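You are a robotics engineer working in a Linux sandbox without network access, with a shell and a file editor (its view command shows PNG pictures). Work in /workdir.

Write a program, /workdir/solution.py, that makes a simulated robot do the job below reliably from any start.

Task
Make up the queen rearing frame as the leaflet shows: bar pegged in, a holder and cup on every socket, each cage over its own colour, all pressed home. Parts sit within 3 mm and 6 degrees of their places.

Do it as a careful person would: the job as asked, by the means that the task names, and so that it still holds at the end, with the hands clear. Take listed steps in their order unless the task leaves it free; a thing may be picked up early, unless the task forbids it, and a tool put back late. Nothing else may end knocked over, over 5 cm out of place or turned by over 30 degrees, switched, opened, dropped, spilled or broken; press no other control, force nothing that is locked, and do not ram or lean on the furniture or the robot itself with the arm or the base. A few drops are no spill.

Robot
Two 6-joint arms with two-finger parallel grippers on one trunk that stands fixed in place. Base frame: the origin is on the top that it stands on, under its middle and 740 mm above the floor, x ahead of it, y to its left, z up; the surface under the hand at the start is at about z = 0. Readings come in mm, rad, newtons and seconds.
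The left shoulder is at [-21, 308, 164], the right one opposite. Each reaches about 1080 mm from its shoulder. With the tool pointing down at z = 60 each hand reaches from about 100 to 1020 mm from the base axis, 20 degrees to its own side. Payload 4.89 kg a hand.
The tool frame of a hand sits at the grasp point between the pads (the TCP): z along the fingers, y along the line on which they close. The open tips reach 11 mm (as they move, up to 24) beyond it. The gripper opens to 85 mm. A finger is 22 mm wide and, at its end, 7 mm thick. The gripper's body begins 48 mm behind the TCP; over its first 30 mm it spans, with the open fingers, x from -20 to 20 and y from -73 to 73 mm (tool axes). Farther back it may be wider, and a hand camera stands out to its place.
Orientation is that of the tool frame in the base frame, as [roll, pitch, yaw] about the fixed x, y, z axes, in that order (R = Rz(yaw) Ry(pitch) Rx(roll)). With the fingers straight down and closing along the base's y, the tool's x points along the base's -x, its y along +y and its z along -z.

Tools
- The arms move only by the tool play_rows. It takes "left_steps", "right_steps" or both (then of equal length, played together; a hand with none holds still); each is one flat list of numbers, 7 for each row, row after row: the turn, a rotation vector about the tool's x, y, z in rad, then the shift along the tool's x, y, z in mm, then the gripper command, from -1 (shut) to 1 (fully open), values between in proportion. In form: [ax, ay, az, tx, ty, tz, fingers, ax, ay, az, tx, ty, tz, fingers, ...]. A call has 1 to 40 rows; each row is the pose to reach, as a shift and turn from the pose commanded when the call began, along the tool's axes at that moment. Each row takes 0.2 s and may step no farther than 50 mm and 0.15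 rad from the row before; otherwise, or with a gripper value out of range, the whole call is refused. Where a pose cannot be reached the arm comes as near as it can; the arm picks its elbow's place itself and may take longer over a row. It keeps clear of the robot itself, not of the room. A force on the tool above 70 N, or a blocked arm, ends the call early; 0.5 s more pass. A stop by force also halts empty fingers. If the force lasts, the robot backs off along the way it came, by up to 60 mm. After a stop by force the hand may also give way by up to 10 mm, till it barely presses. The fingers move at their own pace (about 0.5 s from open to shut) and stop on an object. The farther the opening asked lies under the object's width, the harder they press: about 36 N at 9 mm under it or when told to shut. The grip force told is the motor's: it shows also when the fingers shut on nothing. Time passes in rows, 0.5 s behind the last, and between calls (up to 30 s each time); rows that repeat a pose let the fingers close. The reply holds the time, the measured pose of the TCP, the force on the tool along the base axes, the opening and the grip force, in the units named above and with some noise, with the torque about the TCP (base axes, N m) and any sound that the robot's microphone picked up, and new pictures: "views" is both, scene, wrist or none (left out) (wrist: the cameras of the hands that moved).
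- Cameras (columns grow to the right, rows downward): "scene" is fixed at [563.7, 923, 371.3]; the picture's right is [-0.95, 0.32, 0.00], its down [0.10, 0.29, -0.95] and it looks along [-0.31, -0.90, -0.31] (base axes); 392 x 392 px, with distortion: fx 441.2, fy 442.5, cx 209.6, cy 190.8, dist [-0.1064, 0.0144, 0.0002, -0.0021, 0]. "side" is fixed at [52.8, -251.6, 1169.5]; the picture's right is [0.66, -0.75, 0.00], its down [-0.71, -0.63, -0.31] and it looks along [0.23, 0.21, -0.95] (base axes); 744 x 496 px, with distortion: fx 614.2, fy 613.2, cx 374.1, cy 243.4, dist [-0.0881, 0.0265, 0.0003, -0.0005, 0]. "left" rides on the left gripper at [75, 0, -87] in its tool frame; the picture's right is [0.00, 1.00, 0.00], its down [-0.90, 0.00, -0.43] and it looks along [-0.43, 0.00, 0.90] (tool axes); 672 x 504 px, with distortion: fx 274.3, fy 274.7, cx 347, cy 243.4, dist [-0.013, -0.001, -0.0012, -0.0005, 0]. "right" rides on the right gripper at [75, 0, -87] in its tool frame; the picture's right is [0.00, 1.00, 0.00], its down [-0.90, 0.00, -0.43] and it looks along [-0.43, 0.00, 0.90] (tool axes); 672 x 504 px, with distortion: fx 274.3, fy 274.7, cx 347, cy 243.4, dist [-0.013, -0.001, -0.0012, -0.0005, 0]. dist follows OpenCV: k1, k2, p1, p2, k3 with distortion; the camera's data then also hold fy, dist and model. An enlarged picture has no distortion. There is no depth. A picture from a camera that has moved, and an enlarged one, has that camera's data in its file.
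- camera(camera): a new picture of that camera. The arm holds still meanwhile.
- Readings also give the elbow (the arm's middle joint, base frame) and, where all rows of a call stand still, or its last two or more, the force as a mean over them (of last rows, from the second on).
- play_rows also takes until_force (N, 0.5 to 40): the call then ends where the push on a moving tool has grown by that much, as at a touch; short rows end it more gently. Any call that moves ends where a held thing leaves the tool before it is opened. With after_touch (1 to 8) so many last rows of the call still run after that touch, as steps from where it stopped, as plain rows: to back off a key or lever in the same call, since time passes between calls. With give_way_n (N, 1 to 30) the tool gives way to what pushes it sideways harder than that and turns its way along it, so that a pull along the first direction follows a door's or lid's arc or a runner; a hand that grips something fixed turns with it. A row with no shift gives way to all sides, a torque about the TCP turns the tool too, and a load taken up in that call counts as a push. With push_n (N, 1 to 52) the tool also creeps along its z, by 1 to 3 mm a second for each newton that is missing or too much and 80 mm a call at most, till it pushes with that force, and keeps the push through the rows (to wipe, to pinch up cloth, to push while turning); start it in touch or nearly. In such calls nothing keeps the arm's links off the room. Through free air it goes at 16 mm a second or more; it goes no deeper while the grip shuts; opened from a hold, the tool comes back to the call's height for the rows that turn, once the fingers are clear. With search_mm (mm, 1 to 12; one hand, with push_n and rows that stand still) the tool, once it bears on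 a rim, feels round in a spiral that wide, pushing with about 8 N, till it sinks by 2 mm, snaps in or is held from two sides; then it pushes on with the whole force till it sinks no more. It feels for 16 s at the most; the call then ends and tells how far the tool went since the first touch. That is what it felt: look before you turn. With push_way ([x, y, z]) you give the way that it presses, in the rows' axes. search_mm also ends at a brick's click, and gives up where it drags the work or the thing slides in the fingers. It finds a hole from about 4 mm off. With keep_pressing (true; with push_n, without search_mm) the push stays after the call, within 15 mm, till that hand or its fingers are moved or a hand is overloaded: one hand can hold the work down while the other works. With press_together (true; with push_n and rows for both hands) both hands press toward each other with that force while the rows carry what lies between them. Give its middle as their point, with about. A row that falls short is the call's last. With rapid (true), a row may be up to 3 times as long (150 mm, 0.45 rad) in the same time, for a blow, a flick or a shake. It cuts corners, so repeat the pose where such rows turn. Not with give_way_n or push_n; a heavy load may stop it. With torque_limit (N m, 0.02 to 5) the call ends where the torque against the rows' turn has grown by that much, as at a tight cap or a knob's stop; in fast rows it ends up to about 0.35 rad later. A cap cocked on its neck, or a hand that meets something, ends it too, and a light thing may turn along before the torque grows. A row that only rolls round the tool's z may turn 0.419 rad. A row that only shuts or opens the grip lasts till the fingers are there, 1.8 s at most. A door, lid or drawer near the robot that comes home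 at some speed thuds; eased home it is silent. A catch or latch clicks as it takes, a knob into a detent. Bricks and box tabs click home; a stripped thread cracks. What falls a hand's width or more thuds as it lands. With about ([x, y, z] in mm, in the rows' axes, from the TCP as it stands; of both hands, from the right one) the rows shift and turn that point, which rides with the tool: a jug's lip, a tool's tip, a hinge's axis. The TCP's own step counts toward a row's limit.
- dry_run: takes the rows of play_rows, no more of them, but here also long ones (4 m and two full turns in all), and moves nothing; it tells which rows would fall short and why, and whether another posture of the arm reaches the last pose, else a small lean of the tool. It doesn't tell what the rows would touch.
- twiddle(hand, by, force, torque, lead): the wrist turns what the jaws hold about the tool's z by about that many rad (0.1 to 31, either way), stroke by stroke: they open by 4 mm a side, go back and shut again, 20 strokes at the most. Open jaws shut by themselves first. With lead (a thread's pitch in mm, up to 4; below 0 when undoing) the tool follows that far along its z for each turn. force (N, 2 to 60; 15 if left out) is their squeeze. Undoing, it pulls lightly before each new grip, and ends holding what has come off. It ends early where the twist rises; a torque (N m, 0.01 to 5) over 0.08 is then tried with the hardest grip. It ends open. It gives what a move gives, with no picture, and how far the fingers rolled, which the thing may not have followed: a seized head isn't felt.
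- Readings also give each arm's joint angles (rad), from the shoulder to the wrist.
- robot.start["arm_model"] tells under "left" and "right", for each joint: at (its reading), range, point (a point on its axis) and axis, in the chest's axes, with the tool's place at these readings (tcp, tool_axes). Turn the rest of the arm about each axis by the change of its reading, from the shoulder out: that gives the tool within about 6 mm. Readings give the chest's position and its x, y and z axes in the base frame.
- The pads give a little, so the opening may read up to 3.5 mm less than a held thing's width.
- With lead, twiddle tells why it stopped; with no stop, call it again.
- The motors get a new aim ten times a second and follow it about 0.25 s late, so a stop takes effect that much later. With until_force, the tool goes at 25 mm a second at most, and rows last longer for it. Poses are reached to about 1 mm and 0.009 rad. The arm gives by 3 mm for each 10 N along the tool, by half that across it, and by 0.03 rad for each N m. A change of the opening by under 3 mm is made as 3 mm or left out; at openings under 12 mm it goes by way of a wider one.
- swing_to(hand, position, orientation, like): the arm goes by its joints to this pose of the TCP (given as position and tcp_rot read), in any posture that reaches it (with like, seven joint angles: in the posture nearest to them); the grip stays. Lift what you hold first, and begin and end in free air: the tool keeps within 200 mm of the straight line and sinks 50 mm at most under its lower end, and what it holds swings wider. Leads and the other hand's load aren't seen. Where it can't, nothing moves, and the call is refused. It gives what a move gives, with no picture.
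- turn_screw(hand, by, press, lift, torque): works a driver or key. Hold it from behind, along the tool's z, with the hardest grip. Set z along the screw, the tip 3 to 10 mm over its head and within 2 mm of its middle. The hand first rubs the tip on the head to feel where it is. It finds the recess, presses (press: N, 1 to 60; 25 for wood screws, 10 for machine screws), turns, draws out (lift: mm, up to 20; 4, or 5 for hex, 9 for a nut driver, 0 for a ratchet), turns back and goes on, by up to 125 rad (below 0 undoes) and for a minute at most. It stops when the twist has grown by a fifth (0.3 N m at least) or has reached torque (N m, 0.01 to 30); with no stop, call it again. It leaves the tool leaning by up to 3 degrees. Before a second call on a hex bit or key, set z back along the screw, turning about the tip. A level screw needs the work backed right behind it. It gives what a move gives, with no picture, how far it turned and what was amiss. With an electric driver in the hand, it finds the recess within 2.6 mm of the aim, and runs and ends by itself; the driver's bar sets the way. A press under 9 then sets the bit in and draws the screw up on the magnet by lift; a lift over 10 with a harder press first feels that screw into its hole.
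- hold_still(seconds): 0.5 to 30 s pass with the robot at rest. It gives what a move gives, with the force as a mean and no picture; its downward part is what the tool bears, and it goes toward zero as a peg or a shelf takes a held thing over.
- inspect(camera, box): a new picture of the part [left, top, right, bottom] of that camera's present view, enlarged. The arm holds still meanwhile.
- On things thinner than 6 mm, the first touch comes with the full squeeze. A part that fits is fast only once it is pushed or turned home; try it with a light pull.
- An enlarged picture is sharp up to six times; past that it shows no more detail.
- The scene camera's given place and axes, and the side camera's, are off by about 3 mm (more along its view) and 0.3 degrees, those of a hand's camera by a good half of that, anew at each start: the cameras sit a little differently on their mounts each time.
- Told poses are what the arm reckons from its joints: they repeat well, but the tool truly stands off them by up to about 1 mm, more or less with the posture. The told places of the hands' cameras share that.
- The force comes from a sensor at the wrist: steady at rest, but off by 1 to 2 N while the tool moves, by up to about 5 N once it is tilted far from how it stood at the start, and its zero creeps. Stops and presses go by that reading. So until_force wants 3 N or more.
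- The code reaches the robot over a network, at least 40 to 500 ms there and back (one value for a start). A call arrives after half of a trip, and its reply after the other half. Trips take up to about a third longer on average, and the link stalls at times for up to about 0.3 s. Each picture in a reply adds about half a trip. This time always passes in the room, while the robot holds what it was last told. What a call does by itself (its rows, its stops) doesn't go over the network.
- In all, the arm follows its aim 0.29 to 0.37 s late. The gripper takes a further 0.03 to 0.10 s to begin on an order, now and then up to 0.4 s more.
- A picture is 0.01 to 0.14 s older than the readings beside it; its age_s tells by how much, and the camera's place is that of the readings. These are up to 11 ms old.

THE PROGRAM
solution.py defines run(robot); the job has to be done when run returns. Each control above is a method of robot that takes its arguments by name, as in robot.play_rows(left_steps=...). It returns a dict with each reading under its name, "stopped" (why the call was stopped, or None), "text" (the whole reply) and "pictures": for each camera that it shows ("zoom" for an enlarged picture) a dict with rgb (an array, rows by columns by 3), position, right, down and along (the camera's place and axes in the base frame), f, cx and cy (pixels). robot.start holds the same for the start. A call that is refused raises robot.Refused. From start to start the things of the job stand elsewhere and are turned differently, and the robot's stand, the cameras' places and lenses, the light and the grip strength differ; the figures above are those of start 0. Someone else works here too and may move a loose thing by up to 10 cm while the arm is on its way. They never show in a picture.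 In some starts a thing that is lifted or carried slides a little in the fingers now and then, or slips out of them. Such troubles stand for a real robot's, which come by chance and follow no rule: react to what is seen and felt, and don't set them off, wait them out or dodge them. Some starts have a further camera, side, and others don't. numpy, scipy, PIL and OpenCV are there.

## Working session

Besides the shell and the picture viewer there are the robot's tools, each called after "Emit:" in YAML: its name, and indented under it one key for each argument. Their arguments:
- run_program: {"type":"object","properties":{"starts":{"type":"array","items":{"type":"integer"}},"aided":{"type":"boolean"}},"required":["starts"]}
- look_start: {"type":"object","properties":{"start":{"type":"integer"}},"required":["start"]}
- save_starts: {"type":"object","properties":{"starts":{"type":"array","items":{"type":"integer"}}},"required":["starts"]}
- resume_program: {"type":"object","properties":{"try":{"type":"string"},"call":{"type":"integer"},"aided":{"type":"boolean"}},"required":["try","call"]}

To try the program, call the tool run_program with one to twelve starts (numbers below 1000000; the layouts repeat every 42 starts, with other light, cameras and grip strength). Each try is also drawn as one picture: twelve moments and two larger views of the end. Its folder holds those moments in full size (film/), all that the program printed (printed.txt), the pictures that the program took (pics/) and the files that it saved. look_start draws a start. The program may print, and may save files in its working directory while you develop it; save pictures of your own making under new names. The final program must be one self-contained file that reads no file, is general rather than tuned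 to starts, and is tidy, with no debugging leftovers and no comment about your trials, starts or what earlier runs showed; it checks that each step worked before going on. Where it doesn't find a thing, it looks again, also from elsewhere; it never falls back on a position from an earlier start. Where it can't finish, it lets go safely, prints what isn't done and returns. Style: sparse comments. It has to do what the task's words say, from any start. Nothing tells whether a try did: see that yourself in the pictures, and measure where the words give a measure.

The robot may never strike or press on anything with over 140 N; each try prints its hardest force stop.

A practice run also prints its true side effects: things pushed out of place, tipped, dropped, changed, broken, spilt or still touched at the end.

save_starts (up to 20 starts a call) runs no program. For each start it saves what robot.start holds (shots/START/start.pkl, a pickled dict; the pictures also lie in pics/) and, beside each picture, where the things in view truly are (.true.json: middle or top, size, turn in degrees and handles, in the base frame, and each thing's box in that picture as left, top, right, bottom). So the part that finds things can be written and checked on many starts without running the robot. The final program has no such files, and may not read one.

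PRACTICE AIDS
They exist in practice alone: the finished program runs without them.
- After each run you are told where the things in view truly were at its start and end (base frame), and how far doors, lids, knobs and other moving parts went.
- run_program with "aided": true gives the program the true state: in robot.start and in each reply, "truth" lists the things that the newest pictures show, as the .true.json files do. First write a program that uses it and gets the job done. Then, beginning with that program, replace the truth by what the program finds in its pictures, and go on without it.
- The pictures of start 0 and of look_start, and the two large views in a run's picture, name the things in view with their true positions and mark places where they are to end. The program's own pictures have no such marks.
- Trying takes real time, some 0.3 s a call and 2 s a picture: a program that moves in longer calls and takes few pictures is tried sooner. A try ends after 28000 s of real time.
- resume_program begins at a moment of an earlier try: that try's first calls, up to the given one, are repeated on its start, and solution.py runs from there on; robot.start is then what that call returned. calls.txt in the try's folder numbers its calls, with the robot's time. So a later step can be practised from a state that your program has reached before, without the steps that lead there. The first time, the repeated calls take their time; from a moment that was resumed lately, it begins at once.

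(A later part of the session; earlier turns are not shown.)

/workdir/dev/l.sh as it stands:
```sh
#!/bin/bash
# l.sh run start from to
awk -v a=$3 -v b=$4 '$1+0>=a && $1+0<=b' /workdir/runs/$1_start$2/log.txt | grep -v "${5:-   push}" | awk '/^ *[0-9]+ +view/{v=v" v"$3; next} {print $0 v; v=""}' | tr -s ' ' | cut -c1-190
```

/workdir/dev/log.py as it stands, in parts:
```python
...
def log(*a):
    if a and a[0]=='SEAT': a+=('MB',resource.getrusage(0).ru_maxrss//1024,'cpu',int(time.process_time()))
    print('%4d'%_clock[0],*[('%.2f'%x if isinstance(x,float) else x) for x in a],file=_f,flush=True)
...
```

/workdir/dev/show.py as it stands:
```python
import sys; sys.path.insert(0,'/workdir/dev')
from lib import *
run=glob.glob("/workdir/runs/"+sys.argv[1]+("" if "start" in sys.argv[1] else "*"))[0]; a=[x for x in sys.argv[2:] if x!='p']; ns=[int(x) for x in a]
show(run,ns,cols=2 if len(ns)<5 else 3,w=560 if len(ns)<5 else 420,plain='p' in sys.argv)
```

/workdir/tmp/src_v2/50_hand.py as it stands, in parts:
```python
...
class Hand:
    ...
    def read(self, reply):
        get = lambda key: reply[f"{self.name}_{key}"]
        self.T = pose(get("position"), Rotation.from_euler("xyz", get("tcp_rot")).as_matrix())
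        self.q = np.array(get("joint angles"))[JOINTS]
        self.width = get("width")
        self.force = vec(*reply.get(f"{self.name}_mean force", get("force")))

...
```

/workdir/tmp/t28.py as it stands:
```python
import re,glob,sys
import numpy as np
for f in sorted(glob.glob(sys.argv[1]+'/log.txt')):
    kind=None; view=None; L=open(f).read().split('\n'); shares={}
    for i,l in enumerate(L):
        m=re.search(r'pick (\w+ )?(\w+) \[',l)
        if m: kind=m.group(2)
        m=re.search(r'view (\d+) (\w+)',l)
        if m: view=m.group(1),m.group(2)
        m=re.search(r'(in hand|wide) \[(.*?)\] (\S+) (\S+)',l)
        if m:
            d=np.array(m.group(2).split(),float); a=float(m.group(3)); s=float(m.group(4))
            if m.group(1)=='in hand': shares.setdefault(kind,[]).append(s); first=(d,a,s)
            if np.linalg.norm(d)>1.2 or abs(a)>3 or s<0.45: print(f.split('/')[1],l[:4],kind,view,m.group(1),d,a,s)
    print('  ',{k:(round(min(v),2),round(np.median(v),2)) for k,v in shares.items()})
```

Emit:
run_program:
  starts: [12,20,33,3,6,40,8,14]

```text
start 12: the program ran to its end; ended at 2356 s after 1273 calls; force stops 0; side effects: none; picture: runs/030_start12/film.png
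truly, at the start (base frame, mm): rearing frame middle [369.0, 121.0, 41.0], turned 176.0 degrees; cell bar middle [531.0, 503.0, 18.0], turned -76.0 degrees; locking peg middle [365.0, 364.0, 15.0], turned 180.0 degrees; locking peg middle [350.0, 553.0, 15.0], turned -85.0 degrees; cell cup middle [351.0, -56.0, 17.0], turned -162.0 degrees; cell cup middle [570.0, -149.0, 6.0], turned 119.0 degrees; cell cup middle [311.0, -107.0, 17.0], turned 67.0 degrees; cell cup middle [462.0, -206.0, 17.0], turned 98.0 degrees; cell cup middle [385.0, -245.0, 17.0], turned -167.0 degrees; cup holder middle [258.0, 544.0, 16.0], turned -45.0 degrees; queen cage middle [497.0, -363.0, 12.0], turned 121.0 degrees; cup holder middle [175.0, 492.0, 8.0], turned -152.0 degrees; queen cage middle [501.0, -202.0, 20.0], turned 175.0 degrees; cup holder middle [261.0, 273.0, 11.0], turned -92.0 degrees; queen cage middle [403.0, -77.0, 20.0], turned 148.0 degrees; cup holder middle [272.0, 426.0, 16.0], turned -43.0 degrees
truly, at the end (base frame, mm): rearing frame middle [366.0, 109.0, 41.0], turned -178.0 degrees; cell bar middle [366.0, 110.0, 61.0], turned -178.0 degrees; locking peg middle [488.0, 121.0, 66.0], turned -178.0 degrees; locking peg middle [244.0, 113.0, 66.0], turned -179.0 degrees; cell cup middle [278.0, 107.0, 88.0], turned 34.0 degrees; cell cup middle [454.0, 112.0, 88.0], turned -157.0 degrees; cell cup middle [322.0, 108.0, 88.0], turned 77.0 degrees; cell cup middle [366.0, 110.0, 88.0], turned -98.0 degrees; cell cup middle [409.0, 111.0, 88.0], turned -121.0 degrees; cup holder middle [278.0, 107.0, 76.0], turned 87.0 degrees; queen cage middle [454.0, 112.0, 99.0], turned 101.0 degrees; cup holder middle [322.0, 108.0, 76.0], turned 76.0 degrees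; queen cage middle [410.0, 111.0, 99.0], turned 89.0 degrees; cup holder middle [454.0, 112.0, 76.0], turned 137.0 degrees; queen cage middle [366.0, 110.0, 99.0], turned -18.0 degrees; cup holder middle [410.0, 111.0, 76.0], turned 68.0 degrees
the peg at the blue end: the frame is not where it was
the peg at the blue end: the frame is not where it was
the peg at the blue end: the frame is not where it was
the peg at the blue end: the peg does not go through its holes; looking again
the peg at the blue end: the frame is not where it was; looking again
the cup on red: the cup is not in the fingers; looking again
The frame is made up.

start 20: the program ran to its end; ended at 1902 s after 1043 calls; force stops 0; side effects: none; picture: runs/030_start20/film.png
truly, at the start (base frame, mm): rearing frame middle [357.0, 133.0, 41.0], turned -89.0 degrees; cell bar middle [432.0, 547.0, 19.0], turned -91.0 degrees; locking peg middle [348.0, 362.0, 15.0], turned 147.0 degrees; locking peg middle [513.0, 503.0, 15.0], turned 162.0 degrees; cell cup middle [399.0, -119.0, 17.0], turned 176.0 degrees; cell cup middle [346.0, -200.0, 17.0], turned 35.0 degrees; cell cup middle [410.0, -241.0, 17.0], turned 147.0 degrees; cell cup middle [396.0, -200.0, 17.0], turned 27.0 degrees; cell cup middle [370.0, -288.0, 17.0], turned 88.0 degrees; cup holder middle [264.0, 528.0, 16.0], turned -33.0 degrees; queen cage middle [347.0, -110.0, 20.0], turned 27.0 degrees; cup holder middle [142.0, 496.0, 8.0], turned -173.0 degrees; queen cage middle [233.0, -307.0, 19.0], turned 105.0 degrees; cup holder middle [253.0, 421.0, 16.0], turned -101.0 degrees; queen cage middle [483.0, 64.0, 12.0], turned -152.0 degrees; cup holder middle [212.0, 255.0, 8.0], turned 67.0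 degrees
truly, at the end (base frame, mm): rearing frame middle [358.0, 132.0, 41.0], turned -89.0 degrees; cell bar middle [357.0, 131.0, 61.0], turned -89.0 degrees; locking peg middle [348.0, 254.0, 66.0], turned -89.0 degrees; locking peg middle [351.0, 9.0, 66.0], turned -89.0 degrees; cell cup middle [359.0, 43.0, 88.0], turned 144.0 degrees; cell cup middle [358.0, 87.0, 88.0], turned 99.0 degrees; cell cup middle [357.0, 175.0, 88.0], turned -48.0 degrees; cell cup middle [357.0, 131.0, 88.0], turned -112.0 degrees; cell cup middle [356.0, 219.0, 88.0], turned 174.0 degrees; cup holder middle [356.0, 219.0, 76.0], turned 91.0 degrees; queen cage middle [356.0, 219.0, 99.0], turned -25.0 degrees; cup holder middle [358.0, 87.0, 76.0], turned 61.0 degrees; queen cage middle [356.0, 175.0, 99.0], turned -27.0 degrees; cup holder middle [357.0, 131.0, 76.0], turned 78.0 degrees; queen cage middle [357.0, 131.0, 99.0], turned 54.0 degrees; cup holder middle [359.0, 43.0, 76.0], turned 16.0 degrees
the cup on red: the cup is not where it was; looking again
the cage on yellow: the left arm did not arrive: it fell short; looking again
The frame is made up.

start 33: the program ran to its end; ended at 2430 s after 1247 calls; force stops 0; side effects: none; picture: runs/030_start33/film.png
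truly, at the start (base frame, mm): rearing frame middle [337.0, -67.0, 41.0], turned -90.0 degrees; cell bar middle [315.0, 374.0, 19.0], turned 2.0 degrees; locking peg middle [399.0, 173.0, 15.0], turned 114.0 degrees; locking peg middle [392.0, 305.0, 15.0], turned -46.0 degrees; cell cup middle [349.0, -544.0, 9.0], turned 128.0 degrees; cell cup middle [324.0, -364.0, 17.0], turned -171.0 degrees; cell cup middle [265.0, -346.0, 17.0], turned 169.0 degrees; cell cup middle [416.0, -455.0, 17.0], turned -51.0 degrees; cell cup middle [303.0, -319.0, 17.0], turned 92.0 degrees; cup holder middle [128.0, 314.0, 11.0], turned 176.0 degrees; queen cage middle [368.0, -374.0, 20.0], turned -143.0 degrees; cup holder middle [44.0, 262.0, 8.0], turned 58.0 degrees; queen cage middle [269.0, -449.0, 20.0], turned -82.0 degrees; cup holder middle [32.0, 84.0, 8.0], turned 133.0 degrees; queen cage middle [406.0, -246.0, 19.0], turned 98.0 degrees; cup holder middle [35.0, 174.0, 8.0], turned 120.0 degrees
truly, at the end (base frame, mm): rearing frame middle [338.0, -69.0, 41.0], turned -90.0 degrees; cell bar middle [338.0, -68.0, 61.0], turned -90.0 degrees; locking peg middle [330.0, -191.0, 66.0], turned -90.0 degrees; locking peg middle [330.0, 53.0, 66.0], turned -91.0 degrees; cell cup middle [338.0, 20.0, 88.0], turned -49.0 degrees; cell cup middle [338.0, -112.0, 88.0], turned -34.0 degrees; cell cup middle [338.0, -156.0, 88.0], turned 167.0 degrees; cell cup middle [337.0, -68.0, 88.0], turned 97.0 degrees; cell cup middle [337.0, -24.0, 88.0], turned -55.0 degrees; cup holder middle [338.0, 20.0, 76.0], turned 115.0 degrees; queen cage middle [338.0, 20.0, 99.0], turned -171.0 degrees; cup holder middle [338.0, -68.0, 76.0], turned 135.0 degrees; queen cage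 middle [338.0, -24.0, 99.0], turned -90.0 degrees; cup holder middle [338.0, -24.0, 76.0], turned 93.0 degrees; queen cage middle [338.0, -68.0, 99.0], turned 40.0 degrees; cup holder middle [338.0, -112.0, 76.0], turned 128.0 degrees
the cup on blue: the cup is not in the fingers; looking again
the cup on yellow: the cup is not where it was; looking again
the cup on yellow: the cup is not where it was; looking again
The frame is made up.

start 3: the program ran to its end; ended at 2318 s after 1326 calls; force stops 0; side effects: none; picture: runs/030_start3/film.png
truly, at the start (base frame, mm): rearing frame middle [365.0, -65.0, 41.0], turned 158.0 degrees; cell bar middle [465.0, 235.0, 19.0], turned -90.0 degrees; locking peg middle [376.0, 234.0, 15.0], turned -111.0 degrees; locking peg middle [339.0, 183.0, 15.0], turned -78.0 degrees; cell cup middle [421.0, -348.0, 17.0], turned -32.0 degrees; cell cup middle [418.0, -467.0, 17.0], turned 27.0 degrees; cell cup middle [463.0, -414.0, 17.0], turned 161.0 degrees; cell cup middle [463.0, -482.0, 17.0], turned 159.0 degrees; cell cup middle [443.0, -516.0, 17.0], turned -120.0 degrees; cup holder middle [96.0, 287.0, 8.0], turned -119.0 degrees; queen cage middle [312.0, -418.0, 20.0], turned -58.0 degrees; cup holder middle [288.0, 308.0, 16.0], turned 14.0 degrees; queen cage middle [339.0, -327.0, 20.0], turned 133.0 degrees; cup holder middle [176.0, 75.0, 8.0], turned -93.0 degrees; queen cage middle [443.0, -265.0, 20.0], turned -175.0 degrees; cup holder middle [241.0, 134.0, 16.0], turned 139.0 degrees
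truly, at the end (base frame, mm): rearing frame middle [355.0, -82.0, 41.0], turned 158.0 degrees; cell bar middle [355.0, -81.0, 61.0], turned 158.0 degrees; locking peg middle [252.0, -14.0, 65.0], turned 153.0 degrees; locking peg middle [472.0, -120.0, 66.0], turned 158.0 degrees; cell cup middle [274.0, -49.0, 88.0], turned 168.0 degrees; cell cup middle [355.0, -81.0, 88.0], turned -134.0 degrees; cell cup middle [314.0, -65.0, 88.0], turned 40.0 degrees; cell cup middle [396.0, -98.0, 88.0], turned -50.0 degrees; cell cup middle [437.0, -114.0, 88.0], turned 29.0 degrees; cup holder middle [437.0, -114.0, 76.0], turned 12.0 degrees; queen cage middle [437.0, -114.0, 99.0], turned -147.0 degrees; cup holder middle [396.0, -98.0, 76.0], turned 38.0 degrees; queen cage middle [396.0, -98.0, 99.0], turned 5.0 degrees; cup holder middle [355.0, -81.0, 76.0], turned 64.0 degrees; queen cage middle [355.0, -81.0, 99.0], turned -41.0 degrees; cup holder middle [273.0, -49.0, 76.0], turned 43.0 degrees
the peg at the blue end: the frame is not where it was
the peg at the blue end: the frame is not where it was; looking again
the cage on white: the white cage is not in the fingers; looking again
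The frame is made up.

start 6: the program ran to its end; ended at 2415 s after 1376 calls; force stops 0; side effects: none; picture: runs/030_start6/film.png
truly, at the start (base frame, mm): rearing frame middle [370.0, 124.0, 41.0], turned -87.0 degrees; cell bar middle [465.0, 435.0, 19.0], turned -90.0 degrees; locking peg middle [532.0, 413.0, 15.0], turned -97.0 degrees; locking peg middle [416.0, 560.0, 15.0], turned 35.0 degrees; cell cup middle [309.0, -156.0, 17.0], turned -110.0 degrees; cell cup middle [494.0, -211.0, 17.0], turned 138.0 degrees; cell cup middle [493.0, -266.0, 17.0], turned -11.0 degrees; cell cup middle [402.0, -228.0, 17.0], turned -112.0 degrees; cell cup middle [464.0, -95.0, 17.0], turned -7.0 degrees; cup holder middle [237.0, 515.0, 16.0], turned 175.0 degrees; queen cage middle [363.0, -205.0, 20.0], turned 66.0 degrees; cup holder middle [277.0, 508.0, 16.0], turned -56.0 degrees; queen cage middle [379.0, -315.0, 19.0], turned 124.0 degrees; cup holder middle [179.0, 433.0, 8.0], turned -172.0 degrees; queen cage middle [490.0, 182.0, 12.0], turned -101.0 degrees; cup holder middle [248.0, 356.0, 16.0], turned -111.0 degrees
truly, at the end (base frame, mm): rearing frame middle [274.0, 95.0, 41.0], turned -87.0 degrees; cell bar middle [274.0, 95.0, 61.0], turned -87.0 degrees; locking peg middle [261.0, 217.0, 66.0], turned -87.0 degrees; locking peg middle [272.0, -27.0, 66.0], turned -87.0 degrees; cell cup middle [278.0, 7.0, 88.0], turned -64.0 degrees; cell cup middle [272.0, 139.0, 88.0], turned -133.0 degrees; cell cup middle [271.0, 182.0, 88.0], turned -50.0 degrees; cell cup middle [276.0, 51.0, 88.0], turned -7.0 degrees; cup holder middle [278.0, 7.0, 76.0], turned 52.0 degrees; queen cage middle [270.0, 183.0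, 99.0], turned -24.0 degrees; cup holder middle [270.0, 183.0, 76.0], turned 111.0 degrees; queen cage middle [272.0, 139.0, 99.0], turned 65.0 degrees; cup holder middle [272.0, 139.0, 76.0], turned 19.0 degrees; queen cage middle [274.0, 95.0, 99.0], turned -13.0 degrees; queen cage middle [276.0, 51.0, 99.0], turned 46.0 degrees; queen cage middle [278.0, 7.0, 99.0], turned -121.0 degrees
the bar: the bar lies where the fingers cannot take it; looking again
the bar: the frame is not where it was; looking again
the cage on white: the white cage does not go in; looking again
The frame is made up.

start 40: the program ran to its end; ended at 2374 s after 1319 calls; force stops 0; side effects: none; picture: runs/030_start40/film.png
truly, at the start (base frame, mm): rearing frame middle [299.0, 80.0, 41.0], turned -11.0 degrees; cell bar middle [465.0, 435.0, 19.0], turned -90.0 degrees; locking peg middle [425.0, 436.0, 15.0], turned 175.0 degrees; locking peg middle [368.0, 544.0, 15.0], turned 143.0 degrees; cell cup middle [301.0, -107.0, 17.0], turned -90.0 degrees; cell cup middle [338.0, -29.0, 9.0], turned 141.0 degrees; cell cup middle [344.0, -186.0, 17.0], turned 17.0 degrees; cell cup middle [476.0, -278.0, 17.0], turned 73.0 degrees; cell cup middle [381.0, -145.0, 17.0], turned 49.0 degrees; cup holder middle [193.0, 544.0, 8.0], turned -64.0 degrees; queen cage middle [366.0, -293.0, 20.0], turned -111.0 degrees; cup holder middle [237.0, 497.0, 16.0], turned 46.0 degrees; queen cage middle [432.0, -197.0, 20.0], turned -62.0 degrees; cup holder middle [176.0, 360.0, 8.0], turned 178.0 degrees; queen cage middle [484.0, 24.0, 12.0], turned -175.0 degrees; cup holder middle [265.0, 298.0, 16.0], turned -32.0 degrees
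truly, at the end (base frame, mm): rearing frame middle [295.0, 76.0, 41.0], turned -8.0 degrees; cell bar middle [295.0, 76.0, 61.0], turned -8.0 degrees; locking peg middle [174.0, 86.0, 66.0], turned -8.0 degrees; locking peg middle [415.0, 51.0, 66.0], turned -8.0 degrees; cell cup middle [339.0, 71.0, 91.0], turned -76.0 degrees; cell cup middle [381.0, 63.0, 88.0], turned 142.0 degrees; cell cup middle [251.0, 82.0, 88.0], turned 50.0 degrees; cell cup middle [208.0, 88.0, 88.0], turned 157.0 degrees; cell cup middle [295.0, 76.0, 88.0], turned 96.0 degrees; cup holder middle [295.0, 76.0, 76.0], turned 68.0 degrees; queen cage middle [208.0, 88.0, 99.0], turned -138.0 degrees; cup holder middle [208.0, 88.0, 76.0], turned 97.0 degrees; queen cage middle [251.0, 82.0, 99.0], turned -82.0 degrees; cup holder middle [339.0, 70.0, 79.0], turned 65.0 degrees; queen cage middle [295.0, 76.0, 99.0], turned 102.0 degrees; cup holder middle [382.0, 64.0, 76.0], turned -63.0 degrees
the bar: the bar lies where the fingers cannot take it; looking again
the holder on white: the holder is not in the fingers; looking again
the cage on blue: the blue cage is not where it was; looking again
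the cage on red: the red cage is not in its place; looking again
the cage on red: the right arm did not arrive: it fell short; looking again
the cage on white: the white cage is not in the fingers; looking again
the peg at the white end: the left hand met something; looking again
the peg at the blue end: the frame is not where it was; looking again
The frame is made up.

start 8: the program ran to its end; ended at 2481 s after 1380 calls; force stops 0; side effects: none; picture: runs/030_start8/film.png
truly, at the start (base frame, mm): rearing frame middle [254.0, -15.0, 41.0], turned 11.0 degrees; cell bar middle [449.0, 297.0, 19.0], turned 86.0 degrees; locking peg middle [370.0, 446.0, 15.0], turned 180.0 degrees; locking peg middle [307.0, 209.0, 15.0], turned -18.0 degrees; cell cup middle [324.0, -223.0, 17.0], turned 116.0 degrees; cell cup middle [503.0, -291.0, 9.0], turned 78.0 degrees; cell cup middle [457.0, -326.0, 17.0], turned -34.0 degrees; cell cup middle [447.0, -276.0, 17.0], turned 116.0 degrees; cell cup middle [549.0, -225.0, 9.0], turned 71.0 degrees; cup holder middle [210.0, 468.0, 16.0], turned -5.0 degrees; queen cage middle [318.0, -343.0, 20.0], turned 175.0 degrees; cup holder middle [173.0, 366.0, 8.0], turned 45.0 degrees; queen cage middle [520.0, -214.0, 12.0], turned -156.0 degrees; cup holder middle [189.0, 299.0, 16.0], turned -54.0 degrees; queen cage middle [446.0, -54.0, 12.0], turned 72.0 degrees; cup holder middle [109.0, 226.0, 8.0], turned 63.0 degrees
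truly, at the end (base frame, mm): rearing frame middle [255.0, -8.0, 41.0], turned 14.0 degrees; cell bar middle [255.0, -8.0, 61.0], turned 14.0 degrees; locking peg middle [378.0, -2.0, 65.0], turned 11.0 degrees; locking peg middle [138.0, -44.0, 66.0], turned 13.0 degrees; cell cup middle [340.0, 12.0, 88.0], turned -88.0 degrees; cell cup middle [169.0, -29.0, 88.0], turned -39.0 degrees; cell cup middle [212.0, -19.0, 88.0], turned 92.0 degrees; cell cup middle [298.0, 2.0, 88.0], turned -84.0 degrees; cell cup middle [254.0, -9.0, 88.0], turned 166.0 degrees; cup holder middle [212.0, -19.0, 76.0], turned 38.0 degrees; queen cage middle [169.0, -29.0, 99.0], turned 135.0 degrees; cup holder middle [169.0, -29.0, 76.0], turned 27.0 degrees; queen cage middle [212.0, -19.0, 99.0], turned -27.0 degrees; cup holder middle [255.0, -8.0, 76.0], turned 48.0 degrees; queen cage middle [255.0, -8.0, 99.0], turned 137.0 degrees; cup holder middle [297.0, 2.0, 76.0], turned 14.0 degrees
the peg at the white end: the peg is not where it was; looking again
the peg at the blue end: the frame is not where it was; looking again
the peg at the blue end: the right hand met something; looking again
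the peg at the blue end: the peg is not in its place; looking again
the peg at the blue end: no such part is to be seen; looking again
the peg at the blue end: no such part is to be seen; looking again
the peg at the blue end: no such part is to be seen; looking again
Not done: the peg at the blue end

start 14: the program ran to its end; ended at 1981 s after 1088 calls; force stops 0; side effects: none; picture: runs/030_start14/film.png
truly, at the start (base frame, mm): rearing frame middle [344.0, 138.0, 41.0], turned 86.0 degrees; cell bar middle [509.0, 436.0, 19.0], turned -3.0 degrees; locking peg middle [265.0, 591.0, 10.0], turned -12.0 degrees; locking peg middle [339.0, 505.0, 15.0], turned 145.0 degrees; cell cup middle [503.0, -188.0, 17.0], turned 58.0 degrees; cell cup middle [374.0, -102.0, 17.0], turned -13.0 degrees; cell cup middle [336.0, -28.0, 9.0], turned 160.0 degrees; cell cup middle [333.0, -194.0, 17.0], turned -118.0 degrees; cell cup middle [513.0, -241.0, 17.0], turned -179.0 degrees; cup holder middle [253.0, 518.0, 16.0], turned -123.0 degrees; queen cage middle [363.0, -128.0, 20.0], turned 25.0 degrees; cup holder middle [189.0, 505.0, 8.0], turned -149.0 degrees; queen cage middle [211.0, -367.0, 12.0], turned 49.0 degrees; cup holder middle [192.0, 415.0, 8.0], turned -155.0 degrees; queen cage middle [455.0, -19.0, 17.0], turned 30.0 degrees; cup holder middle [188.0, 251.0, 8.0], turned 124.0 degrees
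truly, at the end (base frame, mm): rearing frame middle [343.0, 139.0, 41.0], turned 86.0 degrees; cell bar middle [343.0, 139.0, 61.0], turned 86.0 degrees; locking peg middle [358.0, 261.0, 66.0], turned 86.0 degrees; locking peg middle [344.0, 17.0, 66.0], turned 87.0 degrees; cell cup middle [340.0, 94.0, 88.0], turned 101.0 degrees; cell cup middle [346.0, 182.0, 88.0], turned 45.0 degrees; cell cup middle [348.0, 227.0, 88.0], turned -15.0 degrees; cell cup middle [343.0, 139.0, 88.0], turned -68.0 degrees; cell cup middle [337.0, 50.0, 88.0], turned 134.0 degrees; cup holder middle [343.0, 139.0, 76.0], turned 93.0 degrees; queen cage middle [337.0, 51.0, 99.0], turned -29.0 degrees; cup holder middle [340.0, 95.0, 76.0], turned 72.0 degrees; queen cage middle [340.0, 95.0, 99.0], turned -113.0 degrees; cup holder middle [346.0, 183.0, 76.0], turned 101.0 degrees; queen cage middle [343.0, 139.0, 99.0], turned -74.0 degrees; cup holder middle [349.0, 226.0, 76.0], turned 86.0 degrees
The frame is made up.
```

```bash
cd /workdir; ls runs/030_start3; tail -qn1 runs/030_start*/log.txt; dev/l.sh 030 3 430 760 | cut -c1-150 | head -70
```

```text
calls.txt
film
film.png
log.txt
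pics
printed.txt
scenes.pkl
solution.py
views.pkl
2356 cpu 230.71 MB 259
1980 cpu 181.08 MB 262
1901 cpu 194.95 MB 262
2318 cpu 236.26 MB 265
2430 cpu 375.81 MB 261
2373 cpu 260.73 MB 266
2414 cpu 276.49 MB 263
2480 cpu 284.71 MB 268
 430 frame [-0.3 -0.7 0.1] -0.14 0.52 v88 v89
 430 peg short 34.38
 436 frame [ 0.1 -0.9 0.1] -0.53 0.66 v90 v91
 436 peg short 36.13
 441 in hand [-0.2 0.7 -0.3] -0.00 0.71 v92
 441 frame [ 0. -0.2 0.1] -0.28 0.77 v93
 453 frame [ 0. -0.9 0.2] -0.46 0.77 v94 v95
 453 peg short 37.24
 461 frame [-0.3 -1.1 0.1] -0.29 0.72 v96 v97
 461 peg short 35.95
 468 frame [-0.3 -0.4 0. ] -0.10 0.50 v98 v99
 468 peg short 33.56
 476 frame [ 0.2 -0.7 0. ] -0.01 0.43 v100 v101
 476 peg short 31.18
 482 in hand [-0.2 -0. 0.1] -0.10 0.69 v102
 482 frame [-0.4 -0.1 0.1] 0.01 0.44 v103
 514 frame [ 0.5 -0.6 -0. ] 0.04 0.37 v104 v105
 514 peg short -1.45
 529 frame [-1.1 -1.6 -0. ] -0.58 0.33 v106
 529 stands [ 2.6 3.1 -0.4] 1.20 0.50
 573 frame [-0.7 -1. 0.1] -1.69 0.95 v107
 573 stands [-0.3 0.4 -0.8] 0.90 0.56
 573 SEAT the peg at the blue end 1 MB 261 cpu 53
 573 direct 1.00
 573 pick peg [375.6 234.1 14.9] [-0.9 0.4 -0. ] left tool [ 0. 0. -1.] hold [ 1. -0. -0.] [-55.5 0. 19. ] open 9.00 short 0
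 583 follow [-0.4 -0.3 0.1] 0.40 0.67 v108
 588 follow [ 0.7 -0.2 -0.5] 0.70 0.63 v109
 597 grip [-0.4 0. -0.7] 14.00 [-0.6 0. 0. ]
 602 in hand [0.1 0.1 0.5] 0.60 0.39 v110
 602 wide [-2.1 0.2 5.6] -0.60 0.60
 602 frame [ 0.4 0.1 -0.1] 0.04 0.82 v111
 605 in hand [-0.3 -0.4 -0.3] 0.10 0.63 v112
 605 frame [-0.1 0.3 -0.1] 0.05 0.80 v113
 610 in hand [-0. 0.1 0.5] -0.30 0.65 v114
 610 frame [ 0.4 0.2 -0. ] -0.08 0.89 v115
 622 frame [-0.9 -0.8 0.1] 0.36 0.79 v116 v117
 622 peg short 37.26
 630 frame [-0.4 -0.9 0.1] 0.27 0.70 v118 v119
 630 peg short 36.21
 637 frame [-0.3 -0.6 0. ] 0.22 0.53 v120 v121
 637 peg short 33.94
 642 frame [-0.8 0.1 0. ] 0.01 0.43 v122 v123
 642 peg short 31.56
 649 in hand [-0.3 0. 0. ] 0.10 0.62 v124
 649 frame [-0.2 -0.4 0.1] 0.16 0.53 v125
 663 frame [-0.5 -0.3 0.1] 0.22 0.47 v126 v127
 663 peg short 32.85
 670 frame [-0.6 -0. 0.1] -0.12 0.43 v128 v129
 670 peg short 30.32
 678 frame [-0.2 0.1 -0.1] -0.29 0.37 v130 v131
 678 peg short 26.75
 705 frame [ 0.1 -0.2 0.1] -0.02 0.28 v132 v133
 711 frame [1.2 0.9 0. ] -0.30 0.13 v134
 711 SETBACK the frame is not where it was
 749 survey: frame [355.2 -82.8 0. ] 0.72
 758 frame [ 0.4 -0.1 -0.2] 0.01 0.82 v159 v160
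 758 mat [379.2 234.6 -0. ] -0.17 0.61
 758 mat [ 351.6 -393.8 0. ] 8.38 0.58
```

```bash
cd /workdir && dev/l.sh 030 3 395 516 zzz | cut -c1-120 | awk '/push/{printf "%s%s | ", $3, substr($0,index($0,"["),index($0,"]")-index($0,"[")+1); next} {print}' | head -60; python3 dev/show.py 030_start3 82 84 88 98 104 106
```

```text
 395 in hand [-0. -0.2 0.1] -0.10 0.57 v80
 395 wide [-0. -0.2 0.1] -0.10 0.67
 395 frame [-1.7 1.1 -0. ] -0.07 0.78 v81
 402 in hand [-0.1 -0.4 0.4] -0.10 0.55 v82
 402 wide [-2.1 -0.4 2.8] -0.90 0.65
 402 frame [-0.1 0.5 -0.1] -0.01 0.82 v83
46.70[0. 0. 0.] | 43.00[ 0.1 0.2 -0. ] | 39.00[0. 0.1 0.2] | 36.80[1.2 2.9 0.5] |  415 frame [-0.2 -1.3 0.2] -0.19 0.75 v84 v85
 415 peg short 37.20
38.10[ 0.3 -0. -0.1] | 35.90[1.5 2.9 0.8] |  423 frame [-0.2 -1. 0.1] -0.29 0.67 v86 v87
 423 peg short 36.21
37.40[ 0.1 0.3 -0.1] | 34.60[1.3 3.3 1. ] |  430 frame [-0.3 -0.7 0.1] -0.14 0.52 v88 v89
 430 peg short 34.38
35.50[-0. 3.5 1. ] |  436 frame [ 0.1 -0.9 0.1] -0.53 0.66 v90 v91
 436 peg short 36.13
 441 in hand [-0.2 0.7 -0.3] -0.00 0.71 v92
 441 frame [ 0. -0.2 0.1] -0.28 0.77 v93
46.10[0. 0. 0.] | 43.10[0.3 0.1 0. ] | 39.50[0.3 0.5 0.1] | 36.70[1.5 3. 0.9] |  453 frame [ 0. -0.9 0.2] -0.46 0.77 v94 v95
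 453 peg short 37.24
38.80[ 0. 0.3 -0. ] | 35.50[1.7 3. 0.9] |  461 frame [-0.3 -1.1 0.1] -0.29 0.72 v96 v97
 461 peg short 35.95
37.50[0.3 0.5 0.5] | 34.10[1.4 3.2 0.7] |  468 frame [-0.3 -0.4 0. ] -0.10 0.50 v98 v99
 468 peg short 33.56
35.00[ 0. 0.3 -0.2] | 31.80[1.6 2.8 0.8] |  476 frame [ 0.2 -0.7 0. ] -0.01 0.43 v100 v101
 476 peg short 31.18
 482 in hand [-0.2 -0. 0.1] -0.10 0.69 v102
 482 frame [-0.4 -0.1 0.1] 0.01 0.44 v103
46.60[0. 0. 0.] | 43.20[ 0.1 0.3 -0.1] | 39.50[-0.2 0.8 -0.1] | 35.80[0.5 0.8 0.1] | 32.10[ 0.3 0.5 -0.3] | 28.50[ 0.5 1.3 -0.8] | 27.60[ 0.7 1.5 -0.9] | 26.80[ 0.5 1. -0.8] | 25.60[ 0.2 0.8 -0.2] | 22.40[0.3 0.7 0.2] | 18.90[ 0.3 0.6 -0.3] | 15.30[ 0.1 0.6 -0.3] | 12.10[ 0.1 0.4 -0.9] | 8.20[ 0.1 0.9 -0.8] | 4.90[ 0.2 0.8 -0.5] | 1.60[ 0.3 0.5 -0.9] | -0.60[ 0.2 0.4 -0.5] |  514 frame [ 0.5 -0.6 -0. ] 0.04 0.37 v104 v105
 514 peg short -1.45
```

View /workdir/tmp/a.png

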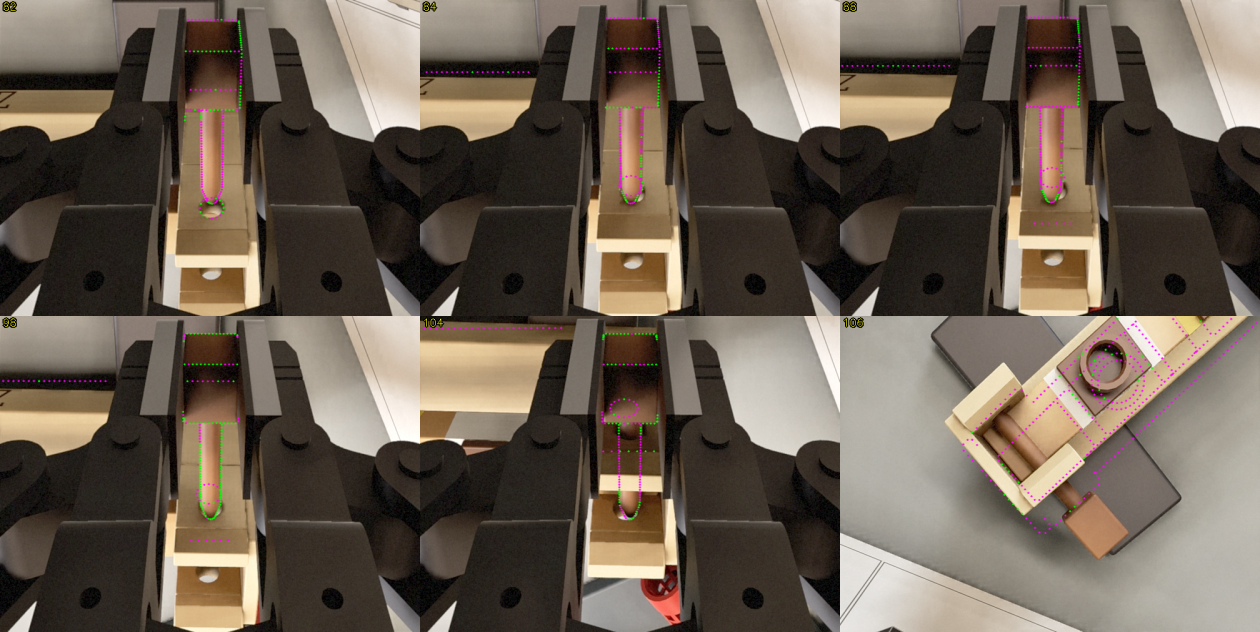

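```bash
cd /workdir && cat > tmp/t34.py <<'E'
import re,glob,sys,collections
import numpy as np
S=collections.defaultdict(list)
for f in sorted(glob.glob(sys.argv[1]+'/log.txt')):
    L=open(f).read().split('\n'); kind=''; by=[]
    for l in L:
        m=re.search(r'SEAT the (\w+)',l)
        if m: kind=m.group(1)
        m=re.search(r'view (\d+) (\w+)',l)
        if m: by.append(m.group(2)); v=m.group(1)
        m=re.search(r'  (frame|stands) \[(.*?)\] (\S+) (\S+)',l)
        if m:
            w=by[-2] if by[-1]=='frame_past' else by[-1]
            S[m.group(1),kind,w].append((float(m.group(4)),f.split('/')[1][9:]+':v'+v))
for k,v in sorted(S.items()):
    v.sort(); a=np.array([x for x,_ in v]); print(*k,len(a),np.percentile(a,[10,50,90]).round(2),*[f'{x}@{w}' for x,w in v[:7] if x<0.55])
E
python3 tmp/t34.py 'runs/030*'; python3 tmp/t28.py 'runs/030*' | grep -v "{" | cut -c5-
```

```text
frame bar aim 13 [0.74 0.77 0.81] 0.16@6:v91
frame bar look 1 [0.83 0.83 0.83]
frame bar press 8 [0.93 0.96 0.97]
frame cage aim 43 [0.68 0.74 0.82]
frame cage look 70 [0.62 0.7  0.93] 0.21@40:v283
frame cage press 41 [0.7  0.74 0.81]
frame cage sight_in 46 [0.64 0.74 0.85]
frame cup aim 41 [0.69 0.73 0.78]
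frame cup press 40 [0.66 0.73 0.77]
frame cup sight_in 41 [0.62 0.69 0.74]
frame holder aim 43 [0.66 0.72 0.76]
frame holder press 40 [0.66 0.72 0.74] 0.54@12:v218
frame holder sight_in 40 [0.62 0.68 0.73]
frame peg aim 20 [0.7  0.76 0.79]
frame peg look 55 [0.6  0.93 0.96] 0.09@12:v125 0.13@3:v134 0.22@8:v107 0.33@3:v106 0.54@40:v328
frame peg sight_in 67 [0.36 0.7  0.82] 0.25@12:v120 0.26@12:v116 0.28@3:v133 0.29@12:v110 0.31@8:v106 0.35@12:v114 0.35@12:v118
stands bar press 8 [0.49 0.76 0.82] 0.48@12:v77 0.5@20:v83
stands cage look 67 [0.25 0.71 0.79] 0.1@40:v201 0.1@40:v203 0.15@40:v204 0.15@6:v296 0.16@40:v202 0.19@6:v297 0.25@8:v264
stands cage press 41 [0.67 0.75 0.79] 0.18@40:v200
stands cup press 40 [0.8  0.83 0.86]
stands holder press 40 [0.74 0.76 0.8 ]
stands peg look 45 [0.33 0.64 0.79] 0.17@12:v156 0.21@12:v157 0.26@8:v273 0.28@8:v274 0.31@8:v138 0.35@3:v167 0.36@3:v168
start12  477 peg ('89', 'aim') wide [-0.8  0.   3.9] -1.8 0.63
start12  959 holder ('177', 'aim') in hand [-0.6  0.  -0.5] 1.7 0.42
start12  959 holder ('177', 'aim') wide [-0.1  0.2 -1.5] -3.1 0.74
start14 1373 cup ('170', 'aim') in hand [-0.1 -0.4  1.2] 0.4 0.66
start20  319 bar ('76', 'aim') in hand [ 0.5  0.2 -1.5] 0.6 0.62
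start20  319 bar ('76', 'aim') wide [ 0.5  0.2 -1.5] 0.6 0.72
start20 1040 cup ('146', 'aim') in hand [-0.2  0.   1.3] 0.2 0.65
start3  402 peg ('82', 'sight_in') wide [-2.1 -0.4  2.8] -0.9 0.65
start3  602 peg ('110', 'aim') in hand [0.1 0.1 0.5] 0.6 0.39
start3  602 peg ('110', 'aim') wide [-2.1  0.2  5.6] -0.6 0.6
start3 1188 holder ('205', 'aim') in hand [0.3 0.2 0.3] 2.3 0.37
start3 1188 holder ('205', 'aim') wide [0.5 0.3 0.8] 3.1 0.84
start33  756 holder ('138', 'sight_in') wide [-1.8 -0.5  2.1] 2.6 0.67
start40  329 bar ('78', 'aim') in hand [-0.2  0.1  1.7] 0.2 0.74
start40  338 bar ('82', 'sight_in') wide [ 0.1 -0.2  2.5] 0.4 0.74
start40 1280 cup ('167', 'sight_in') in hand [ 0.1 -0.1  0.3] 0.5 0.26
start40 1280 cup ('167', 'sight_in') wide [-0.4  0.1  2.8] 0.5 0.57
start40 1624 cage ('195', 'aim') in hand [-0.7  0.1  0.6] -1.5 0.41
start40 1624 cage ('195', 'aim') wide [ 0.2  0.2 -0.1] -3.2 0.71
start6 1412 cup ('216', 'aim') in hand [ 0.3 -0.  -0.3] 4.2 0.65
start8  513 peg ('97', 'sight_in') wide [-2.8 -0.   4.6] -2.9 0.69
start8  769 holder ('147', 'aim') in hand [0.2 0.  0. ] -1.9 0.33
start8  769 holder ('147', 'aim') wide [-0.5  0.1 -1.9] 0.7 0.78
```

```bash
cd /workdir && dev/l.sh 030 40 0 3000 | grep -E "SEAT|SETBACK|PRESS|plug|stands|stopped|HEARD" | awk '/holder on green/{p=1} p' | grep -A400 "holder on green" | cut -c1-130 | awk '/green/{c=7} /cage on red/{c=9} c-->0' | head -70
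```

```text
 618 SEAT the holder on green 1 MB 262 cpu 62
 665 plug [-0.1 -0. 1.3] 5.10
 671 stands [0.3 0.2 2. ] 0.30 0.74
 684 PRESS holder 0.40 9.80 snap
 686 SEAT the holder on red 1 MB 262 cpu 67
 746 plug [ 0.5 0. -0.1] 8.47
 752 stands [0.3 0.4 1. ] 0.20 0.76
1088 SEAT the cup on green 1 MB 262 cpu 105
1141 plug [ 0.3 0.3 -0.1] 7.29
1146 stands [-0.1 0. -0.1] 0.60 0.80
1167 PRESS cup -1.00 48.60 
1169 SEAT the cup on red 1 MB 262 cpu 111
1219 plug [ 0.3 -0.1 -0.3] 9.32
1224 stands [ 0.2 -0. -0.4] 0.60 0.82
1509 SEAT the cage on green 1 MB 262 cpu 148
1562 plug [0.2 0.1 1.8] 8.67
1569 stands [ 0.3 -0.1 2.2] 0.00 0.71
1584 PRESS cage 0.20 16.70 snap
1586 SEAT the cage on red 1 MB 262 cpu 155
1654 plug [-0.2 -0.5 1.1] 10.73
1661 stands [-0. 0.2 2.2] 0.20 0.18
1666 stands [-0.4 0.1 0.4] 0.50 0.10
1674 HEARD pop
1674 stands [-0.7 -0.1 -0.1] 0.70 0.16
1674 SETBACK the red cage is not in its place
1674 SEAT the cage on red 2 MB 262 cpu 170
1681 stands [-0.4 0.2 0.4] 0.40 0.10
1689 stands [-0.7 -0.1 0.4] 0.60 0.15
1734 HEARD thud
1846 SETBACK the right arm did not arrive: it fell short
1889 SEAT the cage on red 4 MB 263 cpu 197
1945 plug [-0. 0.5 1.4] 9.16
1952 stands [-0.2 0.1 1.7] 0.10 0.72
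1968 PRESS cage 0.30 25.90 snap
1970 SEAT the cage on yellow 1 MB 263 cpu 206
2027 plug [0.3 0.5 1.1] 8.28
2033 stands [ 0.2 -0.2 2.6] 0.00 0.77
2050 PRESS cage 0.20 24.10 snap
2051 SEAT the cage on white 1 MB 263 cpu 215
```

```bash
cd /workdir && wc -l src/*.py && cat build.sh
```

```text
    94 src/10_geometry.py
   236 src/20_shapes.py
   144 src/30_vision.py
   108 src/35_chart.py
   156 src/40_kinematics.py
   253 src/45_scene.py
    87 src/47_closeup.py
   247 src/50_hand.py
   225 src/55_plan.py
   206 src/60_sight.py
   384 src/70_job.py
  2140 total
#!/bin/bash
# build.sh dev|final
cd /workdir
python3 - "$@" <<'PY'
import glob,re,sys
s="\n\n\n".join(open(f).read().strip("\n") for f in sorted(glob.glob('src/*.py')))+"\n"
if sys.argv[1]=='dev': s+=open('dev/log.py').read()+"".join(open(f).read() for f in sys.argv[2:])
else:
    s="".join(l for l in s.splitlines(True) if not re.match(r'\s*(log|keep)\(',l))
open('solution.py','w').write(s); compile(s,'solution.py','exec')
PY
```

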